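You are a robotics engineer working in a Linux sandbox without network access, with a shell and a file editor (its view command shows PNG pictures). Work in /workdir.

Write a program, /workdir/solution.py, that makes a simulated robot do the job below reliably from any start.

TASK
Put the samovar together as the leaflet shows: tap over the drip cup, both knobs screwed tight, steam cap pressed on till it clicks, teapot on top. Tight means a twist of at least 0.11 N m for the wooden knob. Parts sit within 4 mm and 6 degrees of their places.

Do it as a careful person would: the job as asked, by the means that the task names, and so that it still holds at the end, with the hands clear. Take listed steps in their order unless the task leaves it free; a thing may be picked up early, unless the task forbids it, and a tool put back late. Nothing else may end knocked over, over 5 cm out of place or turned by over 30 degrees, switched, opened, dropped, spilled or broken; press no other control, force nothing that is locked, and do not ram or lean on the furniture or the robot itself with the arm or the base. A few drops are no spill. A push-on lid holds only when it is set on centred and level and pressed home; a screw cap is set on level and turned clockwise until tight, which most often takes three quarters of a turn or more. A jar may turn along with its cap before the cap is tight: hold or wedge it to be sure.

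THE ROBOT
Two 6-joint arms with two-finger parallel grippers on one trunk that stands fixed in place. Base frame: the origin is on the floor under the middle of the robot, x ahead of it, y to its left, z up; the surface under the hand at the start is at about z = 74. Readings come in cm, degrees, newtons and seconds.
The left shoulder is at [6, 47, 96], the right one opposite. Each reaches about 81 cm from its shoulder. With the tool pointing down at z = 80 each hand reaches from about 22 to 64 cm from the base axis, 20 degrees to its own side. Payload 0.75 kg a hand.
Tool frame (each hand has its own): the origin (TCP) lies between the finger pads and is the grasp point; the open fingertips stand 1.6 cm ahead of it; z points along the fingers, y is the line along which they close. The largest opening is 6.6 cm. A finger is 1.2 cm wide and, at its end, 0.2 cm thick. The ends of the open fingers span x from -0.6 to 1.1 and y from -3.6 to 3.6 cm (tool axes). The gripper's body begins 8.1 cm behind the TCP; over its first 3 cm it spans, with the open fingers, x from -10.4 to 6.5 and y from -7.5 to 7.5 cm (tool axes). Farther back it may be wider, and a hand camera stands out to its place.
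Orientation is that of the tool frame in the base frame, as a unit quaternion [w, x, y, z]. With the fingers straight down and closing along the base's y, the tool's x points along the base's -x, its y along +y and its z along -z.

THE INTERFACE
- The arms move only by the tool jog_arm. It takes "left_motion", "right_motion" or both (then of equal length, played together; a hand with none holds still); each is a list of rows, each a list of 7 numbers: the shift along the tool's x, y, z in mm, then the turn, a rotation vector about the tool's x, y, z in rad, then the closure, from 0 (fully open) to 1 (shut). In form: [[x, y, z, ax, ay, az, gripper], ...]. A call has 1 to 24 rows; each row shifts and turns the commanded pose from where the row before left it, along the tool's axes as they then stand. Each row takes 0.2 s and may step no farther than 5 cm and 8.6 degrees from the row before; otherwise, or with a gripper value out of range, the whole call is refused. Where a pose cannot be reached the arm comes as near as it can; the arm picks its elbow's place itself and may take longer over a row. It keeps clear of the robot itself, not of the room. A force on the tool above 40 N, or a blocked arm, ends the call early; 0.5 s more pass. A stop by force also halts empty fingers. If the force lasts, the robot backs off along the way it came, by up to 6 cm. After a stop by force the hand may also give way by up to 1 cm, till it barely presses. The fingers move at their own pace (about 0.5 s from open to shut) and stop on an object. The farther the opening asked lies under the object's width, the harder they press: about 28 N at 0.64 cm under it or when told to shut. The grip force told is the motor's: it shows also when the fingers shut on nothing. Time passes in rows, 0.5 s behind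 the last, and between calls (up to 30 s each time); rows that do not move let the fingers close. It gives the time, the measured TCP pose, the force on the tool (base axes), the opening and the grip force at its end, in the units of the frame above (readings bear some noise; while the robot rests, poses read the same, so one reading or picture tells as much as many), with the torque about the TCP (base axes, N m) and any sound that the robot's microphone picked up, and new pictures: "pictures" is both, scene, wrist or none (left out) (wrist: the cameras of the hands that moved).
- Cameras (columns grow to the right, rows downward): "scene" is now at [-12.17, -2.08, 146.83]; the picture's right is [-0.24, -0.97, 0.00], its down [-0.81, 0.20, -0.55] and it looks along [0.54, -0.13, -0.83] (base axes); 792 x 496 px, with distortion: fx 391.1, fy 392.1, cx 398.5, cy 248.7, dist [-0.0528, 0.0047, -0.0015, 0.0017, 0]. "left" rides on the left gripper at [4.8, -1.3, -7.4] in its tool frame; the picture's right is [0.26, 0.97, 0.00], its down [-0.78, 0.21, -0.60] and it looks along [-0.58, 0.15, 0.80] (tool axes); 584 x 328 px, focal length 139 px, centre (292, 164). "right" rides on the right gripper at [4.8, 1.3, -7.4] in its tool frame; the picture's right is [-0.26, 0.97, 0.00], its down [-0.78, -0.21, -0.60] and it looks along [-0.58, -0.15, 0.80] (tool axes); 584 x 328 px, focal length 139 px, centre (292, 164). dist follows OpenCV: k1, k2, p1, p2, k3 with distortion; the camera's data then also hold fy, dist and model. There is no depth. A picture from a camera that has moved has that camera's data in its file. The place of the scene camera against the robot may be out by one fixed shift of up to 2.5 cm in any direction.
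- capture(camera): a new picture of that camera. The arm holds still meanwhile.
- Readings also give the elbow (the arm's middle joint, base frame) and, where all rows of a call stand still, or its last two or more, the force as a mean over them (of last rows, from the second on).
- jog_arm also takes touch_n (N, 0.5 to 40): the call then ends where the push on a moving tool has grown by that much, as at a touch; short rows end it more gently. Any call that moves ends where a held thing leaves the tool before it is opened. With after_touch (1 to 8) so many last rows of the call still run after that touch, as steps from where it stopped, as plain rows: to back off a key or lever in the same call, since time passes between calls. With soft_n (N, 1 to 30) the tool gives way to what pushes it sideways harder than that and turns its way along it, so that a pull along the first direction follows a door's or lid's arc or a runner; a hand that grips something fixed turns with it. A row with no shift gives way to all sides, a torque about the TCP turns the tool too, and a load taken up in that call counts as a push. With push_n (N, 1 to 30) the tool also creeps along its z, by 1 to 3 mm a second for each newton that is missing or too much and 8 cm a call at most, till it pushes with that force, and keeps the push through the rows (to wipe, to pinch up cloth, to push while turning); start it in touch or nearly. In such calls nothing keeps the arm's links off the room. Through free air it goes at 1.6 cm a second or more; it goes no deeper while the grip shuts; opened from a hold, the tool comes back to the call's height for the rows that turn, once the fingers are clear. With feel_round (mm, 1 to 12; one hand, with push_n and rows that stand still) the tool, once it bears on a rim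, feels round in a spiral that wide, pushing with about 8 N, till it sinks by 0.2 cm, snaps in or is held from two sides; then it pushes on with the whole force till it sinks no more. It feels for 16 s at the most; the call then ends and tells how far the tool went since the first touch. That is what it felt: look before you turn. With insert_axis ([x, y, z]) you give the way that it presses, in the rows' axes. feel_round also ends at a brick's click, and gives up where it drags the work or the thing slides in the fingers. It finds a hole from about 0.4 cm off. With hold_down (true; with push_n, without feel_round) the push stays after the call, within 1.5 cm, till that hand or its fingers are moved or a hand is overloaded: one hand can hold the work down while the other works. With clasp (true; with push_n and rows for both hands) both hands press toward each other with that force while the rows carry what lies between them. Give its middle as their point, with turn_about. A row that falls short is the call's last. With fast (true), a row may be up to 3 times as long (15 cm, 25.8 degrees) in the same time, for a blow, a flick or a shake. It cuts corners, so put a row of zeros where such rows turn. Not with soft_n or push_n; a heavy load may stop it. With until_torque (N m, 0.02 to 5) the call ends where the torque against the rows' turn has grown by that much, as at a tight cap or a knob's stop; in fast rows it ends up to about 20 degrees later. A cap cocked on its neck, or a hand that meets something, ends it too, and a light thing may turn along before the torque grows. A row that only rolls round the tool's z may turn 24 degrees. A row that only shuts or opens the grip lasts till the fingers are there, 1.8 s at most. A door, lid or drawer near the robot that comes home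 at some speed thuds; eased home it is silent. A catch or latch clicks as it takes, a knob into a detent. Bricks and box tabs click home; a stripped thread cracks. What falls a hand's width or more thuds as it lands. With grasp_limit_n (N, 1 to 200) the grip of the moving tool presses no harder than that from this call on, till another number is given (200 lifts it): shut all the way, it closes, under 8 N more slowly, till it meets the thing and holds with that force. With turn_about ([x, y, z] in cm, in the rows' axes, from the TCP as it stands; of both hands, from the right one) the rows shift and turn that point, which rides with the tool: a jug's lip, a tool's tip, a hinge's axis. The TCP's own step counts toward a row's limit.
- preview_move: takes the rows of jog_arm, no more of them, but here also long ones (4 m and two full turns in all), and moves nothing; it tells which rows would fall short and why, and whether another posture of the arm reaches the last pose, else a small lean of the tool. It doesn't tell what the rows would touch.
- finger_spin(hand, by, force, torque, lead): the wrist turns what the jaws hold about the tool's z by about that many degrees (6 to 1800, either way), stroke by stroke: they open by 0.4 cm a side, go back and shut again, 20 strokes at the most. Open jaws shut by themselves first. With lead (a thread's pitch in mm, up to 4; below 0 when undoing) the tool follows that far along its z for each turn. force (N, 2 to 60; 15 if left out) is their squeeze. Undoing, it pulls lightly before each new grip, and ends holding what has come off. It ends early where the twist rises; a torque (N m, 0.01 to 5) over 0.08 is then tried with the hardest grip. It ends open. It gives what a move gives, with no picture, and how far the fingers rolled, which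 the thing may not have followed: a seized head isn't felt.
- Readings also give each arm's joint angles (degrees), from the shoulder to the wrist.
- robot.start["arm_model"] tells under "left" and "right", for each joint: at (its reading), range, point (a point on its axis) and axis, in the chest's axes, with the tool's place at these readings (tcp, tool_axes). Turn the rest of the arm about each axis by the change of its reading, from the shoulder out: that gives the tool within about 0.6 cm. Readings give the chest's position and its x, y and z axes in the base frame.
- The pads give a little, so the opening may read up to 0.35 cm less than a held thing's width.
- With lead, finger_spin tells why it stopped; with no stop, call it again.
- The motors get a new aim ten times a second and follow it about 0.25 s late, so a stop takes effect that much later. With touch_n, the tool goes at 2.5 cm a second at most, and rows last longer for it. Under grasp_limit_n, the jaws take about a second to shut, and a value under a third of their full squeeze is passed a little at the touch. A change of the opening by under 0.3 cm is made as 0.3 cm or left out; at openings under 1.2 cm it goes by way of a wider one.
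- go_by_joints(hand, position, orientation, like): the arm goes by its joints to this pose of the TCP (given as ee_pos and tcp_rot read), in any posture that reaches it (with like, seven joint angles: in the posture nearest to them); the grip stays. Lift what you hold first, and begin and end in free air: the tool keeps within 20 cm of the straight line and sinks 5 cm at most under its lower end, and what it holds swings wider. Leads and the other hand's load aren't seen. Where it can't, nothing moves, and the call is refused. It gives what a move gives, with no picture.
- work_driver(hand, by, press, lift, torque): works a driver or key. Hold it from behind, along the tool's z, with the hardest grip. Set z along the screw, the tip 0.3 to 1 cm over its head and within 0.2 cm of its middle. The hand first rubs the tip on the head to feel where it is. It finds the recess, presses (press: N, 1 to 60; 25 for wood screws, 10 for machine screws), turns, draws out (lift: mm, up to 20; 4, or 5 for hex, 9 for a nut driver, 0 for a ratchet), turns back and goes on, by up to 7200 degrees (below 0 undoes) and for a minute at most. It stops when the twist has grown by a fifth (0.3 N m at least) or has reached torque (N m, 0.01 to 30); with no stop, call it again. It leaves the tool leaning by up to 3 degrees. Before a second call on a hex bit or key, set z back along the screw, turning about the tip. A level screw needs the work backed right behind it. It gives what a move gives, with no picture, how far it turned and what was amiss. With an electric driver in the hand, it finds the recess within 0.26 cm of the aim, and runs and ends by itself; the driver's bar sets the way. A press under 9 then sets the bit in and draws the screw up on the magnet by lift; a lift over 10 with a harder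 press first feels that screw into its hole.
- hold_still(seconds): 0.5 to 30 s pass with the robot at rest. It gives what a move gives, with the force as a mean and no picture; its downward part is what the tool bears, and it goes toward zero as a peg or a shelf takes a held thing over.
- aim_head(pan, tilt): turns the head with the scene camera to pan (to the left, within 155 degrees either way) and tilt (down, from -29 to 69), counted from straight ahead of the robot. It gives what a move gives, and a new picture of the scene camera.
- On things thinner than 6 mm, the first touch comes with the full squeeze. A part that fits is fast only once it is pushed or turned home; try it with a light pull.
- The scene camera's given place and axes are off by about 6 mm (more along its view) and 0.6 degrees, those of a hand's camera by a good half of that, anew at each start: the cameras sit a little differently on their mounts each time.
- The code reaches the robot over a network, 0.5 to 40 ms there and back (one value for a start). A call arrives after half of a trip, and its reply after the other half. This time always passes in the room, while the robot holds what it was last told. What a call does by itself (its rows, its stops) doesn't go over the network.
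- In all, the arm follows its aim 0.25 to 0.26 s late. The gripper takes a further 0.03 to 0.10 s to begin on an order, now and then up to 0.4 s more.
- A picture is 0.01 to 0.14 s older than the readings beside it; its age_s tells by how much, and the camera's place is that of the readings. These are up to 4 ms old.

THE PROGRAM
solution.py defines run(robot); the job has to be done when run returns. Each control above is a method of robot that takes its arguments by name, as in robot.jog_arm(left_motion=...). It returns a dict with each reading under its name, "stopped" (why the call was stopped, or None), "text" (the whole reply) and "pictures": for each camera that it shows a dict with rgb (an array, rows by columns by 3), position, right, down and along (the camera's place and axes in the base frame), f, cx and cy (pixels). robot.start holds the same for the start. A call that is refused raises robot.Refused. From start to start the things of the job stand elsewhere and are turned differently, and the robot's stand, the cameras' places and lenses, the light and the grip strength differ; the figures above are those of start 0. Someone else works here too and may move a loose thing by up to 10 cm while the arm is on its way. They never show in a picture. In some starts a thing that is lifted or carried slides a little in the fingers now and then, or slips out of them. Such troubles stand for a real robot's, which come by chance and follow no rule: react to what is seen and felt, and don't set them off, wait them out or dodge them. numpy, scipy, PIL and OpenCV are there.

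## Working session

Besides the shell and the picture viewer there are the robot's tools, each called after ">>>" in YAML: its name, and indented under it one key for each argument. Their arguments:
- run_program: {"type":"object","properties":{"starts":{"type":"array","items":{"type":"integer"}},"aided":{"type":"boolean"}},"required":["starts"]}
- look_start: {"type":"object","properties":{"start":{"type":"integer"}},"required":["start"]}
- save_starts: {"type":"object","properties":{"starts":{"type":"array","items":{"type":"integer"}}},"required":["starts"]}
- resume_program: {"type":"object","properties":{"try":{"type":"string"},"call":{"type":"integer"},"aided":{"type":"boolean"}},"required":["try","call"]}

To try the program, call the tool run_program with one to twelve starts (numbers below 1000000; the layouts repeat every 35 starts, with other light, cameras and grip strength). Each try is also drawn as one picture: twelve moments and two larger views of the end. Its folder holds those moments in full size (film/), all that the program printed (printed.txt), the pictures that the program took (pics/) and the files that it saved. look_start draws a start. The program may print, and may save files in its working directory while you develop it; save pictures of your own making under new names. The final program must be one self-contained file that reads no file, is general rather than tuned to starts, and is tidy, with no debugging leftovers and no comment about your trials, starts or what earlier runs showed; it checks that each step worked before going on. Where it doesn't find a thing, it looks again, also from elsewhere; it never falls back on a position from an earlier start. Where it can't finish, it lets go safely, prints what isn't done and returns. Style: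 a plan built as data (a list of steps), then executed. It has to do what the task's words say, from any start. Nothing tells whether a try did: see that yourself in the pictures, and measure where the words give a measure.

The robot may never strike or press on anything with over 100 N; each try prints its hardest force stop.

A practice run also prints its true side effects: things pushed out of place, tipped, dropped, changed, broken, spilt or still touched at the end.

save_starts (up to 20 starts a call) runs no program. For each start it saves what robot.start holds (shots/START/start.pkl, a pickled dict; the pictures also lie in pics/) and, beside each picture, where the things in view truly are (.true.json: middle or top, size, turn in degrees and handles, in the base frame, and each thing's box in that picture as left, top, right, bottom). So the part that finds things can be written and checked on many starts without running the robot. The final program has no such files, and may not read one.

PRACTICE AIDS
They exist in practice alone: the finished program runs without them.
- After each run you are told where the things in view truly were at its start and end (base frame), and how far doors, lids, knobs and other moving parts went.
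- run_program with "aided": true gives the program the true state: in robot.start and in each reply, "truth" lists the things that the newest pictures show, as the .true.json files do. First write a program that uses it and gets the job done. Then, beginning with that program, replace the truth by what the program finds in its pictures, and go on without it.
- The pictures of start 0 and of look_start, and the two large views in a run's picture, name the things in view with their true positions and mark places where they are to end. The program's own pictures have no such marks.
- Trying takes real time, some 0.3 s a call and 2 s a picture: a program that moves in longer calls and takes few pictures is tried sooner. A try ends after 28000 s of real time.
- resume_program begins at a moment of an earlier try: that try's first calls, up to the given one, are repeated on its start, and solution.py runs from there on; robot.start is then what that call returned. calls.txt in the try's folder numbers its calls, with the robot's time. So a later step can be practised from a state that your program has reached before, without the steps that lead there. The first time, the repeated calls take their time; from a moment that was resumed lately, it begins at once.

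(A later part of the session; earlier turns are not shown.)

```bash
cd /workdir && ls && ls dev dev/src runs && wc -l dev/src/* dev/*.py
```

```text
dev
k0.py
pics
runs
shots
solution.py
start0
tab.py
v.png
dev:
a1.py
a2.py
a3.py
a4.py
base0.py
c1.py
c2.py
c3.py
c4.py
c5.py
cal.py
e1.py
e2.py
e3.py
e4.py
err.pkl
f1.py
m1.py
m2.py
m3.py
m4.py
m5.py
m6.py
mont.py
pnp.py
src

dev/src:
00_head.py
10_geometry.py
30_marks.py
40_vision.py
50_parts.py

runs:
002_start1
004_start10
005_start10
006_start10
007_start10
007_start45
008_start10
008_start16
    8 dev/src/00_head.py
   54 dev/src/10_geometry.py
   73 dev/src/30_marks.py
  147 dev/src/40_vision.py
  100 dev/src/50_parts.py
   21 dev/a1.py
   15 dev/a2.py
   13 dev/a3.py
   30 dev/a4.py
   91 dev/base0.py
    7 dev/c1.py
   22 dev/c2.py
   34 dev/c3.py
   31 dev/c4.py
   13 dev/c5.py
  109 dev/cal.py
   32 dev/e1.py
   37 dev/e2.py
   23 dev/e3.py
   46 dev/e4.py
   25 dev/f1.py
   12 dev/m1.py
   12 dev/m2.py
   11 dev/m3.py
    6 dev/m4.py
    9 dev/m5.py
   13 dev/m6.py
   17 dev/mont.py
   36 dev/pnp.py
 1047 total
```

```bash
cd /workdir/dev && cat src/00_head.py src/10_geometry.py src/30_marks.py src/40_vision.py
```

```text
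import itertools

import cv2
import numpy as np
from numpy.linalg import inv, norm
from scipy.spatial.transform import Rotation


# ---------------------------------------------------------------- geometry
# Lengths are in cm. A pose is a 4 x 4 matrix; most helpers also take stacks of them.

X, Y, Z = np.eye(3)


def turn(axis, degrees):
    """The pose that turns about an axis through the origin."""
    degrees = np.asarray(degrees, float)
    vectors = np.radians(degrees).reshape(-1, 1) * axis
    out = np.tile(np.eye(4), (len(vectors), 1, 1))
    out[:, :3, :3] = Rotation.from_rotvec(vectors).as_matrix()
    return out.reshape(degrees.shape + (4, 4))


def shift(*vector):
    out = np.eye(4)
    out[:3, 3] = np.hstack(vector)
    return out


def apply(pose, points):
    return points @ np.swapaxes(pose[..., :3, :3], -1, -2) + pose[..., None, :3, 3]


def nudge(pose, step):
    """Shift a pose by step[:3] and turn it about its origin by step[3:] (rad), in base axes."""
    out = pose.copy()
    out[:3, :3] = Rotation.from_rotvec(step[3:]).as_matrix() @ pose[:3, :3]
    out[:3, 3] += step[:3]
    return out


def between(start, end):
    """The step that nudges start to end."""
    spin = Rotation.from_matrix(end[:3, :3] @ start[:3, :3].T).as_rotvec()
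    return np.r_[end[:3, 3] - start[:3, 3], spin]


def unit(vectors):
    return vectors / np.maximum(norm(vectors, axis=-1, keepdims=True), 1e-9)


def wrap(degrees):
    return (degrees + 180) % 360 - 180


def heading(vector):
    return np.degrees(np.arctan2(vector[..., 1], vector[..., 0]))


def lean(pose):
    """Degrees between a pose's z and the vertical."""
    return np.degrees(np.arccos(np.clip(pose[2, 2], -1, 1)))
# ---------------------------------------------------------------- marks
# A mark is a run of points on a part's edge. Each row holds a point, the edge's direction, the way
# outward across it, the side from which it shows, and the tint in which the inside exceeds the outside.

BRIGHT, DARK, WARM, COOL, LINE, GLINT = range(6)
TINTS = np.array([[.4, .4, .2], [-.2, -.6, -.2], [.9, -.4, -.5], [-.9, .4, .5], [.4, .4, .2], [-.3, -.3, -.4]])


def mark(points, along, outward, facing, tint):
    columns = [np.broadcast_to(column, points.shape) for column in (points, along, outward, facing)]
    return np.hstack(columns + [np.full((len(points), 1), tint)])


def ring(radius, z, tint, side=0, at=(0, 0)):
    """A level circle, seen all round (side 0) or only on its near (1) or far (-1) side."""
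    angles = np.linspace(0, 2 * np.pi, int(16 + 10 * radius), endpoint=False)
    out = np.c_[np.cos(angles), np.sin(angles), 0 * angles]
    return mark(out * radius + [*at, z], np.cross(Z, out), out, side * out if side else Z, tint)


def line(start, end, outward, tint, facing=(0, 0, 0), pitch=.4):
    start, end = np.array(start, float), np.array(end, float)
    count = int(np.ceil(norm(end - start) / pitch)) + 1
    points = np.linspace(start, end, count + 2)[1:-1]
    return mark(points, unit(end - start), np.array(outward, float), np.array(facing, float), tint)


def outline(profile, tint, eye, frame=np.eye(4), ends=True):
    """The outline of a body turned from (radius, z) points, rising, about the z of frame."""
    eye = apply(inv(frame), eye[None])[0]
    rows, faces = [np.zeros((0, 13))], [(0, -1)]
    for (r0, z0), (r1, z1) in zip(profile, profile[1:]):
        flare = (r1 - r0) / (z1 - z0)
        faces.append((1, -flare))
        cosine = (r0 + flare * (eye[2] - z0)) / max(np.hypot(*eye[:2]), 1e-6)
        if abs(cosine) < .97:
            for angle in np.arctan2(eye[1], eye[0]) + np.array([1, -1]) * np.arccos(cosine):
                out = np.array([np.cos(angle), np.sin(angle), 0])
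                rows.append(line(out * r0 + Z * z0, out * r1 + Z * z1, out - flare * Z, tint, pitch=.2 + r0 / 12))
    faces.append((0, 1))
    for (radius, z), below, above in list(zip(profile, faces, faces[1:]))[slice(None) if ends else slice(1, -1)]:
        if below[0] * above[1] > below[1] * above[0]:
            edge = ring(radius, z, tint)
            normals = [unit(edge[:, 6:9] * out + Z * up) for out, up in (below, above)]
            shown = [((eye - edge[:, :3]) * normal).sum(1) > 0 for normal in normals]
            edge[:, 6:9], edge[:, 9:12] = normals[0] + normals[1], 0
            rows.append(edge[shown[0] != shown[1]])
    rows = np.vstack(rows)
    rows[:, :12] = (rows[:, :12].reshape(-1, 3) @ frame[:3, :3].T).reshape(-1, 12)
    rows[:, :3] += frame[:3, 3]
    return rows


def rod(start, end, radius, tint, eye):
    """The two flanks of a round rod."""
    start, end = np.array(start, float), np.array(end, float)
    side = unit(np.cross(end - start, eye - start))
    return np.vstack([line(start + radius * out, end + radius * out, out, tint) for out in (side, -side)])


def hidden(points, eye, drums):
    """Which points lie behind or in upright drums (x, y, radius, bottom, top) as seen from eye."""
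    out = np.zeros(len(points), bool)
    ray = eye - points
    rise = np.where(abs(ray[:, 2]) < 1e-6, 1e-6, ray[:, 2])
    flat = np.maximum((ray[:, :2] ** 2).sum(1), 1e-9)
    for x, y, radius, bottom, top in drums:
        cuts = (np.array([[bottom], [top]]) - points[:, 2]) / rise
        first, last = np.maximum(cuts.min(0), 0), np.minimum(cuts.max(0), 1)
        offset = points[:, :2] - (x, y)
        nearest = np.clip(-(offset * ray[:, :2]).sum(1) / flat, first, np.maximum(first, last))
        out |= (first < last) & (norm(offset + nearest[:, None] * ray[:, :2], axis=1) < radius)
    return out
# ---------------------------------------------------------------- vision

class Picture:
    """A camera's picture with the camera's pose (x right, y down, z along)."""

    def __init__(self, data, pose=None):
        self.rgb = np.asarray(data['rgb'], np.float32)
        self.focal = np.array([data['f'], data.get('fy', data['f'])])
        self.centre = np.array([data['cx'], data['cy']], float)
        self.dist = np.array(data.get('dist', np.zeros(5)), float)
        if pose is None:
            pose = np.eye(4)
            pose[:3, :3] = Rotation.from_matrix(np.c_[data['right'], data['down'], data['along']]).as_matrix()
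            pose[:3, 3] = data['position']
        self.pose = pose
        self.free = np.ones(self.rgb.shape[:2], np.uint8)
        self.blurred = {}

    def project(self, points):
        local = (points - self.pose[:3, 3]) @ self.pose[:3, :3]
        flat = local[..., :2] / np.maximum(local[..., 2:], .05)
        if self.dist.any():
            k1, k2, p1, p2, k3 = self.dist
            x, y = np.moveaxis(np.clip(flat, -2, 2), -1, 0)
            square = x * x + y * y
            gain = 1 + square * (k1 + square * (k2 + square * k3))
            flat = np.stack([x * gain + 2 * p1 * x * y + p2 * (square + 2 * x * x),
                             y * gain + 2 * p2 * x * y + p1 * (square + 2 * y * y)], -1)
        return flat * self.focal + self.centre - .5

    def on_level(self, pixels, z):
        """Where the rays through pixels meet the level z."""
        pixels = np.asarray(pixels, float).reshape(-1, 1, 2)
        flat = cv2.undistortPoints((pixels + .5 - self.centre) / self.focal, np.eye(3), self.dist)[:, 0]
        rays = np.c_[flat, np.ones(len(flat))] @ self.pose[:3, :3].T
        return self.pose[:3, 3] + rays * (z - self.pose[2, 3]) / np.minimum(rays[:, 2:], -1e-3)

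    def sees(self, pixels):
        height, width = self.free.shape
        column, row = np.moveaxis(np.rint(np.clip(pixels, -9, 9999)).astype(int), -1, 0)
        inside = (column > 1) & (column < width - 2) & (row > 1) & (row < height - 2)
        return inside & (self.free[row * inside, column * inside] > 0)

    def colours(self, pixels, blur):
        if blur not in self.blurred:
            self.blurred[blur] = cv2.GaussianBlur(self.rgb, (0, 0), blur)
        grid = pixels.reshape(-1, pixels.shape[-2], 2).astype(np.float32)
        pieces = [cv2.remap(self.blurred[blur], grid[i:i + 30000], None, cv2.INTER_LINEAR,
                            borderMode=cv2.BORDER_REPLICATE) for i in range(0, len(grid), 30000)]
        return np.vstack(pieces).reshape(pixels.shape[:-1] + (3,))

    def response(self, pixels, normals, tints, blur):
        """How strongly the picture shows each mark at pixels (mark, trial, 2)."""
        reach = normals[:, None] * max(blur, .9)
        weights = TINTS[tints][:, None]
        inner, outer = ((self.colours(pixels + sign * reach, blur) * weights).sum(-1) for sign in (-1, 1))
        out = inner - outer
        thin = tints >= LINE
        if thin.any():
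            inner, middle, outer = ((self.colours(pixels[thin] + k * reach[thin], blur) * weights[thin]).sum(-1)
                                    for k in (-1.7, 0, 1.7))
            out[thin] = (inner + outer - 2 * middle - .5 * abs(inner - outer)) * blur * 1.5
        return out


def placed_marks(picture, shape, pose, screens=()):
    """A shape's marks that should show: base points, pixels, outward normals in the picture and tints."""
    eye = apply(inv(pose), picture.pose[None, :3, 3])[0]
    marks = shape.marks(eye)
    marks = marks[((eye - marks[:, :3]) * marks[:, 9:12]).sum(1) >= 0]
    marks = marks[~hidden(marks[:, :3], eye, shape.opaque)]
    points = apply(pose, marks[:, :3])
    pixels = picture.project(points)
    keep = picture.sees(pixels)
    for other, other_pose in screens:
        back = inv(other_pose)
        keep &= ~hidden(apply(back, points), apply(back, picture.pose[None, :3, 3])[0], other.screen)
    marks, points, pixels = marks[keep], points[keep], pixels[keep]
    along, outward = (picture.project(points + .02 * marks[:, k:k + 3] @ pose[:3, :3].T) - pixels for k in (3, 6))
    normals = unit(along[:, ::-1] * [1, -1])
    normals *= np.where((normals * outward).sum(1) < 0, -1, 1)[:, None]
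    return points, pixels, normals, marks[:, 12].astype(int)


def edge_offsets(picture, pixels, normals, tints, reach, blur):
    """How far along its normal each mark's edge lies, in pixels, and how plain it is (0 to 1)."""
    trials = np.arange(-reach - .5, reach + .6, .5)
    strength = picture.response(pixels[:, None] + normals[:, None] * trials[:, None], normals, tints, blur)
    peak = (strength[:, 1:-1] >= strength[:, :-2]) & (strength[:, 1:-1] > strength[:, 2:])
    merit = np.where(peak, strength[:, 1:-1], 0) * np.exp(-(trials[1:-1] / reach) ** 2)
    best = merit.argmax(1) + 1
    before, top, after = (strength[np.arange(len(best)), best + k] for k in (-1, 0, 1))
    offsets = trials[best] + .25 * np.clip((before - after) / np.minimum(before - 2 * top + after, -1e-6), -2, 2)
    return offsets, np.clip((top - 3) / 9, 0, 1) * (merit.max(1) > 0)


def pixel_slopes(picture, points, normals, origin):
    """How each mark moves along its normal for a nudge of the part about origin."""
    pixels = picture.project(points)
    slopes = np.stack([((picture.project(points + .01 * axis) - pixels) * normals).sum(1) / .01
                       for axis in np.eye(3)], 1)
    return np.hstack([slopes, np.cross(points - origin, slopes)])


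def refine(picture, shape, pose, prior, doubt, screens=(), rounds=((5, 1.5), (3, 1.), (2, .7), (1.5, .7), (1.5, .7))):
    """Fit a shape to the picture's edges, starting at pose and held by a prior with covariance doubt.

    Returns the pose, the picture's information about it, the share of marks found and their number.
    """
    stiffness = inv(doubt)
    for reach, blur in rounds:
        points, pixels, normals, tints = placed_marks(picture, shape, pose, screens)
        if len(points) < 8:
            return pose, np.zeros((6, 6)), 0., 0
        offsets, plain = edge_offsets(picture, pixels, normals, tints, reach, blur)
        slopes = pixel_slopes(picture, points, normals, pose[:3, 3])
        pull, step, misses = between(pose, prior), np.zeros(6), offsets * .4
        for _ in range(5):
            weights = plain / (1 + (misses / (.3 * reach)) ** 2) ** 2 / (.5 + .1 * reach ** 2)
            information = slopes.T * weights @ slopes
            step = np.linalg.solve(information + stiffness, slopes.T * weights @ offsets + stiffness @ pull)
            misses = offsets - slopes @ step
        pose = nudge(pose, step)
    found = plain * np.exp(-(misses / .8) ** 2)
    return pose, information, found.mean(), len(points)


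def search(picture, shape, guess, span, yaws=(0,), screens=(), depths=(-.9, 0, .9), count=5):
    """The best few poses of a shape among shifts across the view within span of guess, turns and depths."""
    sight = guess[:3, 3] + shape.height * guess[:3, 2] - picture.pose[:3, 3]
    pitch = 1.6 * norm(sight) / picture.focal[0]
    steps = np.arange(-np.ceil(span / pitch), np.ceil(span / pitch) + 1) * pitch
    across = unit(np.cross(picture.pose[:3, 1], sight))
    shifts = (steps[:, None, None] * across + steps[:, None] * np.cross(unit(sight), across)).reshape(-1, 3)
    found = []
    for yaw, depth in itertools.product(yaws, depths):
        pose = nudge(guess, np.r_[depth * unit(sight), 0, 0, np.radians(yaw)])
        points, _, normals, tints = placed_marks(picture, shape, pose, screens)
        if len(points) < 8:
            continue
        pick = slice(None, None, len(points) // 120 + 1)
        pixels = picture.project(points[pick, None] + shifts)
        merit = np.tanh(picture.response(pixels, normals[pick], tints[pick], 1.5) / 20) * picture.sees(pixels)
        merit = merit.mean(0).reshape(len(steps), -1).astype(np.float32)
        peaks = np.flatnonzero(merit == cv2.dilate(merit, np.ones((5, 5))))
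        found += [(merit.flat[k], shift(shifts[k]) @ pose) for k in peaks[np.argsort(-merit.flat[peaks])[:3]]]
    return [pose for _, pose in sorted(found, key=lambda item: -item[0])[:count]]
```

```bash
cd /workdir/dev && cat src/50_parts.py base0.py cal.py mont.py
```

```text
# ---------------------------------------------------------------- parts
# A part's origin is the middle of its underside. The tap, the drip cup and the steam nipple lie toward -y.

STUDS = [(6.2, 0), (-6.2, 0)]
NIPPLE = (0, -5.8)
SOCKET = (0, -12.25)


class Shape:
    """What a part looks like (marks, opaque drums) and what room it takes (solid drums, with a bore)."""

    def __init__(self, height, edges, solid, opaque=(), outlines=lambda eye: [], screen=None):
        self.height = height
        self.edges = edges
        self.outlines = outlines
        self.opaque = opaque
        self.solid = np.array([(*drum, -9)[:6] for drum in solid], float)
        self.screen = screen or [(x, y, radius + .1, low, high) for x, y, radius, low, high, _ in self.solid]
        self.radius = (np.hypot(*self.solid[:, :2].T) + self.solid[:, 2]).max()

    def marks(self, eye):
        return np.vstack(self.edges + self.outlines(eye))


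def plate_edges():
    sides = [turn(Z, angle)[:3, :3] for angle in (0, 90, 180, 270)]
    return ([line(side @ [-6, 6, 1.68], side @ [6, 6, 1.68], side @ Y, WARM) for side in sides[:2] + sides[3:]]
            + [line([s * 2.4, -6, 1.68], [s * 6, -6, 1.68], -Y, WARM) for s in (1, -1)]
            + [line([s * 2.04, -7, 1.32], [s * 2.04, -12.5, 1.32], s * X, WARM) for s in (1, -1)])


def key_outline(eye):
    bow = [(.8, 3.05), (1.6, 4.33), (1.46, 5.64), (0, 6.3)]
    rows = [outline([(.45, 0), (.6, 2.4), (.9, 2.45), (.9, 2.75)], WARM, eye)]
    for side, face, ((x0, z0), (x1, z1)) in itertools.product((1, -1), (Y, -Y), zip(bow, bow[1:])):
        start, end = np.array([side * x0, 0, z0]) + .27 * face, np.array([side * x1, 0, z1]) + .27 * face
        rim = unit(np.array([side * (z1 - z0), 0, x0 - x1]))
        if (eye - start) @ rim * ((eye - start) @ face) < 0:
            rows.append(line(start, end, rim + face, WARM, pitch=.25))
    return rows


def teapot_outline(eye):
    body = [(2.6, .3), (3.1, 1.2), (4.02, 2.4), (4.4, 3.7), (4.29, 5), (3.69, 6.1), (2.7, 7.)]
    rods = [((4.7, 3.6), (5.9, 4.4), .65), ((6.5, 5.6), (7.2, 7.2), .42), ((-4.2, 6.), (-5.8, 6.3), .38),
            ((-6.6, 4.2), (-6.8, 5.4), .38)]
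    return [outline(body, BRIGHT, eye, ends=False)] + [rod([x0, 0, z0], [x1, 0, z1], radius, BRIGHT, eye)
                                                        for (x0, z0), (x1, z1), radius in rods]


FOOT = Shape(
    6.2, plate_edges() + [ring(4.25, 6.2, WARM, -1), ring(4.2, 6.2, BRIGHT, 1), ring(3.6, 6.2, DARK),
                          ring(2.66, 3.02, WARM, at=(0, -15.15))],
    [(0, 0, 4.25, 3.8, 6.2, 3.55), (0, 0, 4.25, 1.7, 3.8, 2.8), (0, 0, 6.3, 0, 1.7), (0, -8, 2.4, .8, 1.4),
     (0, -11.5, 2.4, .8, 1.4), (0, -15.15, 2.7, 0, 3.1)] + [(x, y, 2.2, 0, 1.7) for x in (-4.4, 4.4) for y in (-4.4, 4.4)],
    opaque=[(0, 0, 3.4, 1.8, 6.1), (0, 0, 4.1, 1.8, 5.5), (0, -15.15, 2.3, 1.5, 2.8)])
PAN = Shape(
    2., [ring(2.6, 2, BRIGHT), ring(2.39, 2, DARK), ring(.53, 2, BRIGHT)],
    [(0, 0, 2.6, 0, 2, 2.35), (0, 0, 2.6, 0, .25), (0, 0, .55, 0, 2)], screen=[(0, 0, 2.7, 0, 2)])
GRATE = Shape(
    2.8, [ring(3.35, .3, DARK, -1), ring(3.35, 0, DARK, 1)],
    [(0, 0, 3.35, 0, .35), (0, 0, .6, 0, 2.8)], opaque=[(0, 0, .7, 0, 2.8)])
URN = Shape(
    17.8, [ring(8.05, 12.96, WARM, -1), ring(7.45, 12.96, DARK), ring(2.47, 17.8, BRIGHT), ring(2.1, 17.8, DARK),
           ring(1.16, 6.5, WARM, at=SOCKET), ring(.67, 6.5, DARK, at=SOCKET)],
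    [(0, 0, 8.4, 4, 13), (0, 0, 6.8, 1.5, 4), (0, 0, 3.4, 0, 1.5), (0, 0, 2.4, 13, 17.8, 2.1), (0, -9.5, 1.2, 4, 5.6),
     (*SOCKET, 1.15, 3.5, 6.5), (0, -14.4, 1, 2, 5.5)]
    + [(s * x, y, 1.3, 7.5, top) for s in (1, -1) for x, top in ((9.4, 9.5), (11.3, 11.4)) for y in (-2.2, 0, 2.2)],
    opaque=[(0, 0, 2.05, 3, 17.7), (0, 0, 7.3, 2, 12.8), (0, 0, 8., 5, 11.5)],
    outlines=lambda eye: [rod([s * 11.63, -2.2, 10.47], [s * 11.63, 2.2, 10.47], .87, WARM, eye) for s in (1, -1)])
KEY = Shape(
    6.3, [], [(0, 0, .6, 0, 2.4), (0, 0, .9, 2.4, 2.8)] + [(x, 0, .35, 3 + abs(x), 6.3 - abs(x) / 2) for x in np.arange(-1.25, 1.3, .5)],
    opaque=[(0, 0, .8, 2.5, 2.7)], outlines=key_outline, screen=[(0, 0, .9, 0, 3), (0, 0, 1.6, 3, 6.3)])
LID = Shape(
    3.4, [ring(8.1, .9, WARM), ring(7.56, 1, LINE), ring(3.97, 1, LINE), ring(2.55, 3.4, DARK), ring(.27, 1.84, DARK, at=NIPPLE)],
    [(0, 0, 8.1, 0, 1, 2.55), (0, 0, 2.95, 1, 3.4, 2.55), (*NIPPLE, .5, 1, 1.9)] + [(*at, .3, 1, 1.7) for at in STUDS],
    opaque=[(0, 0, 2.45, 1, 3.3), (0, 0, 2.9, 1.1, 2.9)],
    outlines=lambda eye: [outline([(.29, 1.), (.29, 1.67)], COOL, eye, shift(at, 0)) for at in STUDS])
KNOB = Shape(
    3.6, [], [(0, 0, 1.05, 0, 1.3), (0, 0, 1.25, 1.3, 3.6)], opaque=[(0, 0, .95, .05, 1.6), (0, 0, 1.18, 1.65, 3.05)],
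    outlines=lambda eye: [outline([(1.03, 0), (1.02, 1.15), (1.25, 1.6), (1.26, 3.05), (.68, 3.6)], WARM, eye)])
CAP = Shape(
    2.1, [ring(.95, 1.59, BRIGHT, 1)], [(0, 0, .95, 0, 2.1)],
    outlines=lambda eye: [outline([(.92, 0), (.95, 1.59), (.43, 2.1)], WARM, eye)])
CROWN = Shape(
    4.5, [ring(4.25, 4.5, WARM), ring(2.57, 3.19, DARK)],
    [(0, 0, 4.25, 3.2, 4.5, 4.05), (0, 0, 4.25, 2.8, 3.2, 2.55), (0, 0, 2.9, 0, 2.8, 2.55)],
    screen=[(0, 0, 4.35, 2.8, 4.5), (0, 0, 3, 0, 2.8)])
TEAPOT = Shape(
    7.9, [ring(2.65, 7.9, BRIGHT, -1), ring(2.24, 7.9, DARK)],
    [(0, 0, 4.4, 2, 5.4), (0, 0, 3.4, 0, 2), (0, 0, 3.7, 5.4, 6.3), (0, 0, 2.7, 6.3, 7.9, 2.24), (5.3, 0, 1, 2.5, 4.5),
     (7, 0, 1.2, 4, 7.4), (-4.6, 0, .9, 2.4, 6.7), (-6.2, 0, 1, 2.8, 6.7)],
    opaque=[(0, 0, 2.15, 1, 7.7), (0, 0, 4., 2.5, 5.2)], outlines=teapot_outline)
TEAPOT_LID = Shape(
    3.3, [ring(2.8, .7, BRIGHT, -1), ring(2.8, .6, BRIGHT, 1), ring(2.59, .87, LINE, 1)],
    [(0, 0, 2.1, 0, .6), (0, 0, 2.8, .6, 1), (0, 0, 1.8, 1, 1.5), (0, 0, .78, 1.5, 3.3)], opaque=[(0, 0, .8, 1.5, 3.3)])
BLOCK = Shape(
    2.2, [line(side @ [-a, b, 2.2], side @ [a, b, 2.2], side @ Y, WARM, -side @ Y)
          for side, a, b in [(turn(Z, angle)[:3, :3], *((3, 2), (2, 3))[angle // 90 % 2]) for angle in (0, 90, 180, 270)]],
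    [(x, 0, 2.5, 0, 2.2) for x in (-1.3, 1.3)])
import numpy as np, pickle
from scipy.spatial.transform import Rotation as Rot
np.set_printoptions(precision=2,suppress=True,linewidth=160)
def qR(q): return Rot.from_quat([q[1],q[2],q[3],q[0]]).as_matrix()
def Rq(R):
    q=Rot.from_matrix(R).as_quat(); return [q[3],q[0],q[1],q[2]]
def Rx(a): return Rot.from_euler('x',a,degrees=True).as_matrix()
def Ry(a): return Rot.from_euler('y',a,degrees=True).as_matrix()
def Rz(a): return Rot.from_euler('z',a,degrees=True).as_matrix()
DOWN=np.diag([-1.,1,-1])
SH={'left':np.array([6,47,96.]),'right':np.array([6,-47,96.])}
LO=np.array([-175,-104,2,-175,-105,-175.]);HI=np.array([175,70,178,175,126,175.])
def qread(r,h):
    q=np.delete(np.array(r[h+'_joint angles'],float),2)
    if h=='left': q[[0,3,5]]*=-1
    return q
def fk(h,q):
    R=Rz(q[0])@Ry(q[1]);e=SH[h]+R@[5.955,0,30];R=R@Ry(q[2]);w=e+R@[0,0,30];R=R@Rz(q[3])@Ry(q[4])@Rz(q[5])
    return w+R@[0,0,19.97],R
def ik(h,p,R,flip=False):
    w=p-R[:,2]*19.97-SH[h];a=np.hypot(5.955,30);d=np.linalg.norm(w)
    c=(d*d-a*a-900)/(60*a)
    if abs(c)>1: return None
    el=np.arccos(c);off=np.arctan2(5.955,30)
    q1=np.degrees(np.arctan2(w[1],w[0]))
    q2=np.degrees(np.arctan2(np.hypot(w[0],w[1]),w[2])-np.arctan2(30*np.sin(el),a+30*np.cos(el))-off)
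    q3=np.degrees(el+off)
    M=(Rz(q1)@Ry(q2+q3)).T@R
    s=-1 if flip else 1
    q5=s*np.degrees(np.arccos(np.clip(M[2,2],-1,1)))
    q4=np.degrees(np.arctan2(s*M[1,2],s*M[0,2]));q6=np.degrees(np.arctan2(s*M[2,1],-s*M[2,0]))
    q=np.array([q1,q2,q3,q4,q5,q6])
    return q if (q>=LO).all() and (q<=HI).all() else None
def ik2(h,p,R):
    q=ik(h,p,R)
    f=ik(h,p,R,True)
    if q is None or (f is not None and abs(f[3])<abs(q[3])): return f
    return q
def tool(az,tilt,roll=0):
    "tool leaning by tilt from straight down toward azimuth az"
    return Rz(az)@Ry(-tilt)@DOWN@Rz(roll)
def say(*a):
    with open('say.txt','a') as f: print(*a,file=f)
class Bot:
    def __init__(s,robot):
        s.r=robot;s.last=st=robot.start
        s.cmd={h:(np.array(st[h+'_ee_pos']),qR(st[h+'_tcp_rot'])) for h in SH}
        s.g={h:0. for h in SH};s.log=[]
    def pose(s,h): return np.array(s.last[h+'_ee_pos']),qR(s.last[h+'_tcp_rot'])
    def rec(s,r,tag):
        s.last=r;s.log.append((tag,r,dict(s.cmd)))
    def save(s,name='log.pkl'): pickle.dump(s.log,open(name,'wb'))
    def go(s,h,p,R=None,g=None,tag='',step=4,still=0,**kw):
        p0,R0=s.cmd[h]; p=np.array(p,float)
        if R is None: R=R0
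        if g is not None: s.g[h]=g
        rv=Rot.from_matrix(R0.T@R).as_rotvec()
        n=int(max(np.linalg.norm(p-p0)/step,np.degrees(np.linalg.norm(rv))/8))+1
        rows=[];Rc=R0
        for i in range(n):
            rows.append(list(Rc.T@(p-p0)/n*10)+list(rv/n)+[s.g[h]]); Rc=Rc@Rot.from_rotvec(rv/n).as_matrix()
        rows+=[[0]*6+[s.g[h]]]*still
        while len(rows)>24:
            s.r.jog_arm(**{h+'_motion':rows[:20]});rows=rows[20:]
        r=s.r.jog_arm(**{h+'_motion':rows},**kw); s.cmd[h]=(p,R);s.rec(r,tag)
        pm,Rm=s.pose(h)
        say(len(s.log),tag,h,p,'err',pm-p,np.degrees(Rot.from_matrix(Rm@R.T).as_rotvec()),'F',r[h+'_contact_force'],'w',r[h+'_width'],r['stopped'] or '')
        return r
    def truth(s,name,k=0):
        return [t for t in s.tr if t['name']==name][k]
def goq(b,h,q1,tag='',still=0,g=None,**kw):
    q0=b.q[h];q1=np.array(q1,float)
    if g is not None: b.g[h]=g
    n=1
    while True:
        P=[fk(h,q0+(q1-q0)*i/n) for i in range(n+1)]
        rows=[list(A[1].T@(B[0]-A[0])*10)+list(Rot.from_matrix(A[1].T@B[1]).as_rotvec())+[b.g[h]] for A,B in zip(P,P[1:])]
        a=np.array(rows)
        if np.linalg.norm(a[:,:3],axis=1).max()<40 and np.linalg.norm(a[:,3:6],axis=1).max()<.14: break
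        n+=1
    rows+=[[0]*6+[b.g[h]]]*still
    while len(rows)>24:
        b.r.jog_arm(**{h+'_motion':rows[:20]});rows=rows[20:]
    r=b.r.jog_arm(**{h+'_motion':rows},**kw);b.q[h]=q1;b.cmd[h]=P[-1];b.rec(r,tag)
    say(len(b.log),tag,h,q1,'dq',qread(r,h)-q1,'dp',b.pose(h)[0]-P[-1][0],r['stopped'] or '')
    return r
def sync(b,h,p,R):
    q=ik2(h,np.array(p,float),R);like=np.insert(q*([-1,1,1,-1,1,-1] if h=='left' else 1),2,0)
    r=b.r.go_by_joints(hand=h,position=list(p),orientation=Rq(R),like=list(like))
    if not hasattr(b,'q'): b.q={}
    b.q[h]=q;b.cmd[h]=(np.array(p,float),R);b.rec(r,'sync');say('sync',h,q,qread(r,h)-q)
import pickle,sys,glob
for f in ('00_head','10_geometry','30_marks','40_vision'): exec(open(f'/workdir/dev/src/{f}.py').read())
from mont import montage
np.set_printoptions(precision=2,suppress=True,linewidth=160)
class Sh:
    def __init__(s,marks,height,opaque=(),outl=None): s.m=np.vstack(marks) if len(marks) else np.zeros((0,13));s.height=height;s.opaque=opaque;s.outl=outl;s.screen=opaque
    def marks(s,eye): return s.m if s.outl is None else np.vstack([s.m]+[outline(p,t,eye,*f) for p,t,*f in s.outl])
def qpose(r,h):
    q=r[h+'_tcp_rot'];T=np.eye(4);T[:3,:3]=Rotation.from_quat([q[1],q[2],q[3],q[0]]).as_matrix();T[:3,3]=r[h+'_ee_pos'];return T
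FING=np.array([[-.5,-.1,1.8],[1.2,-.1,1.8],[1.2,.3,1.8],[-2.8,.4,-5],[-2.8,2.8,-5],[2.2,2.3,-3.3],[2.2,.4,-3.3],[3.1,2.8,-4.6],[3.1,.4,-4.6],[2.5,2.8,-7],[-2.5,.4,-7],[2.5,.4,-7]])
def mkpic(r,h):
    p=Picture(r['pictures'][h])
    if h!='scene':
        T=qpose(r,h)
        for s in (1,-1):
            px=p.project(apply(T,(FING+[0,r[h+'_width']/2,0])*[1,s,1]))
            cv2.fillConvexPoly(p.free,cv2.convexHull(np.clip(px,-3000,3000).astype(np.int32)),0)
        p.free=cv2.erode(p.free,np.ones((7,7)));p.free[285:]=0
    return p
OFF={'samovar foot':[0,5.9,0],'samovar urn':[0,3.6,0]}
def tpose(t):
    return shift(t['centre'][0],t['centre'][1],t['foot_top_z'][0])@turn(Z,t['yaw'])@shift(OFF.get(t['name'],[0,0,0]))
def overlay(p,shape,pose,half,n=340,screens=(),zc=None,dots=True):
    c=pose[:3,3]+pose[:3,2]*(shape.height*.6 if zc is None else zc);o=p.pose[:3,3]
    z=unit(c-o);d=norm(c-o);x=unit(np.cross(z,Z+.3*p.pose[:3,1]));y=np.cross(z,x)
    u=np.linspace(-half,half,n);U,V=np.meshgrid(u,u)
    im=cv2.remap(p.rgb,p.project(c+U[...,None]*x+V[...,None]*y).astype(np.float32),None,cv2.INTER_CUBIC)
    im=np.clip(255*(np.maximum(im,0)/255)**.75,0,255).astype(np.uint8)
    P,px,nr,ti=placed_marks(p,shape,pose,screens)
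    if len(P) and dots:
        off,pl=edge_offsets(p,px,nr,ti,1.5,.7)
        for Q,a,b in zip(P-o,off,pl):
            uv=(np.array([Q@x,Q@y])/(Q@z)*d/half+1)*(n-1)/2
            cv2.circle(im,tuple(np.rint(uv*4).astype(int)),5,(0,0,255) if b>.3 and abs(a)<.7 else (255,0,0),-1,cv2.LINE_AA,2)
    return im
def views(name,runs,maxd=25,mind=0):
    for run in runs:
        for tag,r,cmd in pickle.load(open(f'/workdir/runs/{run}/log.pkl','rb')):
            for h in r['pictures']:
                if h=='scene': continue
                for t in r.get('truth',[]):
                    if t['name']!=name or (t['tilt']>10 and 'knob' not in name): continue
                    p=mkpic(r,h);c=np.array(t['centre'])
                    if 'samovar' in name: c=tpose(t)[:3,3]+Z*(t['size'][2]-1)
                    if mind<norm(c-p.pose[:3,3])<maxd and p.sees(p.project(c[None]))[0]: yield tag,p,t
def calibrate(name,build,par,runs,half,maxd=20,yaws=(0,),fixed=(),show=10,posef=tpose,its=4,minscore=.35,out=None):
    V=[];shape=build(par);doubt=np.diag(np.r_[[2.]*3,np.radians([3,3,6])]**2)
    for tag,p,t in views(name,runs,maxd):
        g=posef(t);best=None
        for c in search(p,shape,g,2.5,yaws):
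            f=refine(p,shape,c,g,doubt)
            if best is None or f[2]*f[3]>best[2]*best[3]: best=f
        if best and best[2]>minscore*.5 and best[3]>25: V.append([tag,p,g,best[0],best[2]])
    keys=[k for k in par if k not in fixed]
    for it in range(its):
        H=np.eye(len(keys))*4;G=np.zeros(len(keys));shape=build(par);reach=3 if it<its-2 else 1.5
        for v in V:
            tag,p,g,pose,_=v
            pose,_,v[4],n=refine(p,shape,pose,g,doubt,rounds=((reach,1.),(reach,.7)));v[3]=pose
            if v[4]<minscore*(.5 if it<2 else 1): continue
            P,px,nr,ti=placed_marks(p,shape,pose);off,pl=edge_offsets(p,px,nr,ti,reach,.7)
            J=pixel_slopes(p,P,nr,pose[:3,3]);K=[]
            eye=apply(inv(pose),p.pose[None,:3,3])[0];M0=shape.marks(eye)[:,:3];L=apply(inv(pose),P)
            idx=np.argmin(norm(L[:,None]-M0[None],axis=2),1)
            for k in keys:
                for e in (1e-4,-1e-4):
                    M1=build({**par,k:par[k]+e}).marks(eye)[:,:3]
                    if len(M1)==len(M0): break
                K.append((((M1-M0)[idx]/e)@pose[:3,:3].T*J[:,:3]).sum(1))
            K=np.array(K).T;w=pl/(1+(off/(.5*reach))**2)**2
            A=J.T*w@J+inv(doubt);B=J.T*w@K
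            H+=K.T*w@K-B.T@inv(A)@B;G+=K.T*w@off-B.T@inv(A)@(J.T*w@off+inv(doubt)@between(pose,g))
        d=np.linalg.solve(H,G)
        for k,x in zip(keys,d): par[k]+=x
    sd=np.sqrt(np.diag(inv(H)))
    print(name,len(V),'views; scores',np.array([v[4] for v in V]))
    print('  '+', '.join(f'{k}={par[k]:.2f}({s:.2f})' for k,s in zip(keys,sd)))
    V.sort(key=lambda v:norm(v[1].pose[:3,3]-v[3][:3,3]))
    pick=V[:len(V)*3//4+1];pick=[pick[i] for i in np.unique(np.linspace(0,len(pick)-1,show).astype(int))]
    return [overlay(v[1],build(par),v[3],half) for v in pick],V
RUNS=['005_start10','006_start10','008_start16','008_start10']
exec(open('/workdir/dev/src/50_parts.py').read())
SHP={'samovar foot':FOOT,'ash pan':PAN,'iron grate':GRATE,'samovar urn':URN,'tap key':KEY,'ring lid':LID,'wooden knob':KNOB,'steam cap':CAP,'samovar crown':CROWN,'small teapot':TEAPOT,'small teapot lid':TEAPOT_LID,'key block':BLOCK}
OFF.update({'samovar urn':[0,3.5,0],'small teapot':[-.5,0,0]})
def tpose(t):
    if t['tilt']>45: return shift(t['centre'])@turn(Z,t['yaw'])@turn(Y,t['tilt'])@shift(0,0,-t['size'][2]/2)
    return shift(t['centre'][0],t['centre'][1],t['foot_top_z'][0])@turn(Z,t['yaw'])@shift(OFF.get(t['name'],[0,0,0]))
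def campose(r,h):
    "true camera pose from all known things"
    p=mkpic(r,h);T=[(SHP[t['name']],tpose(t)) for t in r['truth'] if t['name'] in SHP];tcp=np.array(r[h+'_ee_pos']);P0=p.pose.copy()
    def marks():
        L=[placed_marks(p,s,g) for s,g in T];return [np.concatenate(x) for x in zip(*L)]
    P,px,nr,ti=marks()
    if len(P)<100: return None
    k=len(P)//250+1;g=np.arange(-24,25,1.5);S=np.stack(np.meshgrid(g,g),-1).reshape(-1,2);best=[]
    for roll in (-4,-2,0,2,4):
        p.pose=nudge(P0,np.r_[0,0,0,Z*np.radians(roll)]);px=p.project(P[::k])
        rot=Rotation.from_rotvec(np.c_[S,S[:,0]*0]/170).as_matrix()
        pxs=p.project(np.einsum('sij,nj->nsi',rot,P[::k]-P0[:3,3])+P0[:3,3])
        m=np.tanh(p.response(pxs,nr[::k],ti[::k],2.)/20).mean(0);i=m.argmax()
        Q=p.pose.copy();Q[:3,:3]=rot[i].T@Q[:3,:3];best.append((m[i],Q))
    p.pose=max(best,key=lambda b:b[0])[1]
    for reach,blur in ((7,2.),(5,1.5),(4,1.5),(3,1.),(2,.7),(1.5,.7),(1.5,.7)):
        P,px,nr,ti=marks();off,pl=edge_offsets(p,px,nr,ti,reach,blur);J=-pixel_slopes(p,P,nr,p.pose[:3,3]);e=off*.4
        for _ in range(5):
            w=pl/(1+(e/(.3*reach))**2)**2;H=J.T*w@J+np.diag([1,1,1,300,300,300]);d=np.linalg.solve(H,J.T*w@off);e=off-J@d
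        p.pose=nudge(p.pose,d)
    T0=qpose(r,h);Tt=p.pose@inv(P0)@T0
    return between(T0,Tt),(pl*np.exp(-(e/.8)**2)).mean(),len(P),np.sqrt(np.diag(inv(H))),p
import pickle,sys,cv2,numpy as np
def montage(ims,cols,out='/workdir/v.png'):
    h=max(i.shape[0] for i in ims);w=max(i.shape[1] for i in ims)
    ims=[np.pad(i,((0,h-i.shape[0]),(0,w-i.shape[1]),(0,0))) for i in ims]
    while len(ims)%cols: ims.append(np.zeros_like(ims[0]))
    cv2.imwrite(out,np.vstack([np.hstack(ims[i:i+cols]) for i in range(0,len(ims),cols)])[:,:,::-1])
def recam(pic,c,half,n=400,gain=1.0):
    "virtual pinhole view aimed at c, +-half cm wide, z up"
    o=np.array(pic['position']);Rc=np.array([pic['right'],pic['down'],pic['along']])
    z=c-o;d=np.linalg.norm(z);z=z/d
    up=np.array([0,0,1.])-0.3*Rc[1]*-1
    x=np.cross(z,up);x/=np.linalg.norm(x);y=np.cross(z,x)
    u=np.linspace(-half,half,n);U,V=np.meshgrid(u,u)
    P=(z*d+U[...,None]*x+V[...,None]*y)@Rc.T
    mx=(pic['f']*P[...,0]/P[...,2]+pic['cx']).astype(np.float32);my=(pic['f']*P[...,1]/P[...,2]+pic['cy']).astype(np.float32)
    im=cv2.remap(pic['rgb'],mx,my,cv2.INTER_CUBIC)
    return np.clip(255*(im/255.)**(1/gain),0,255).astype(np.uint8)
```

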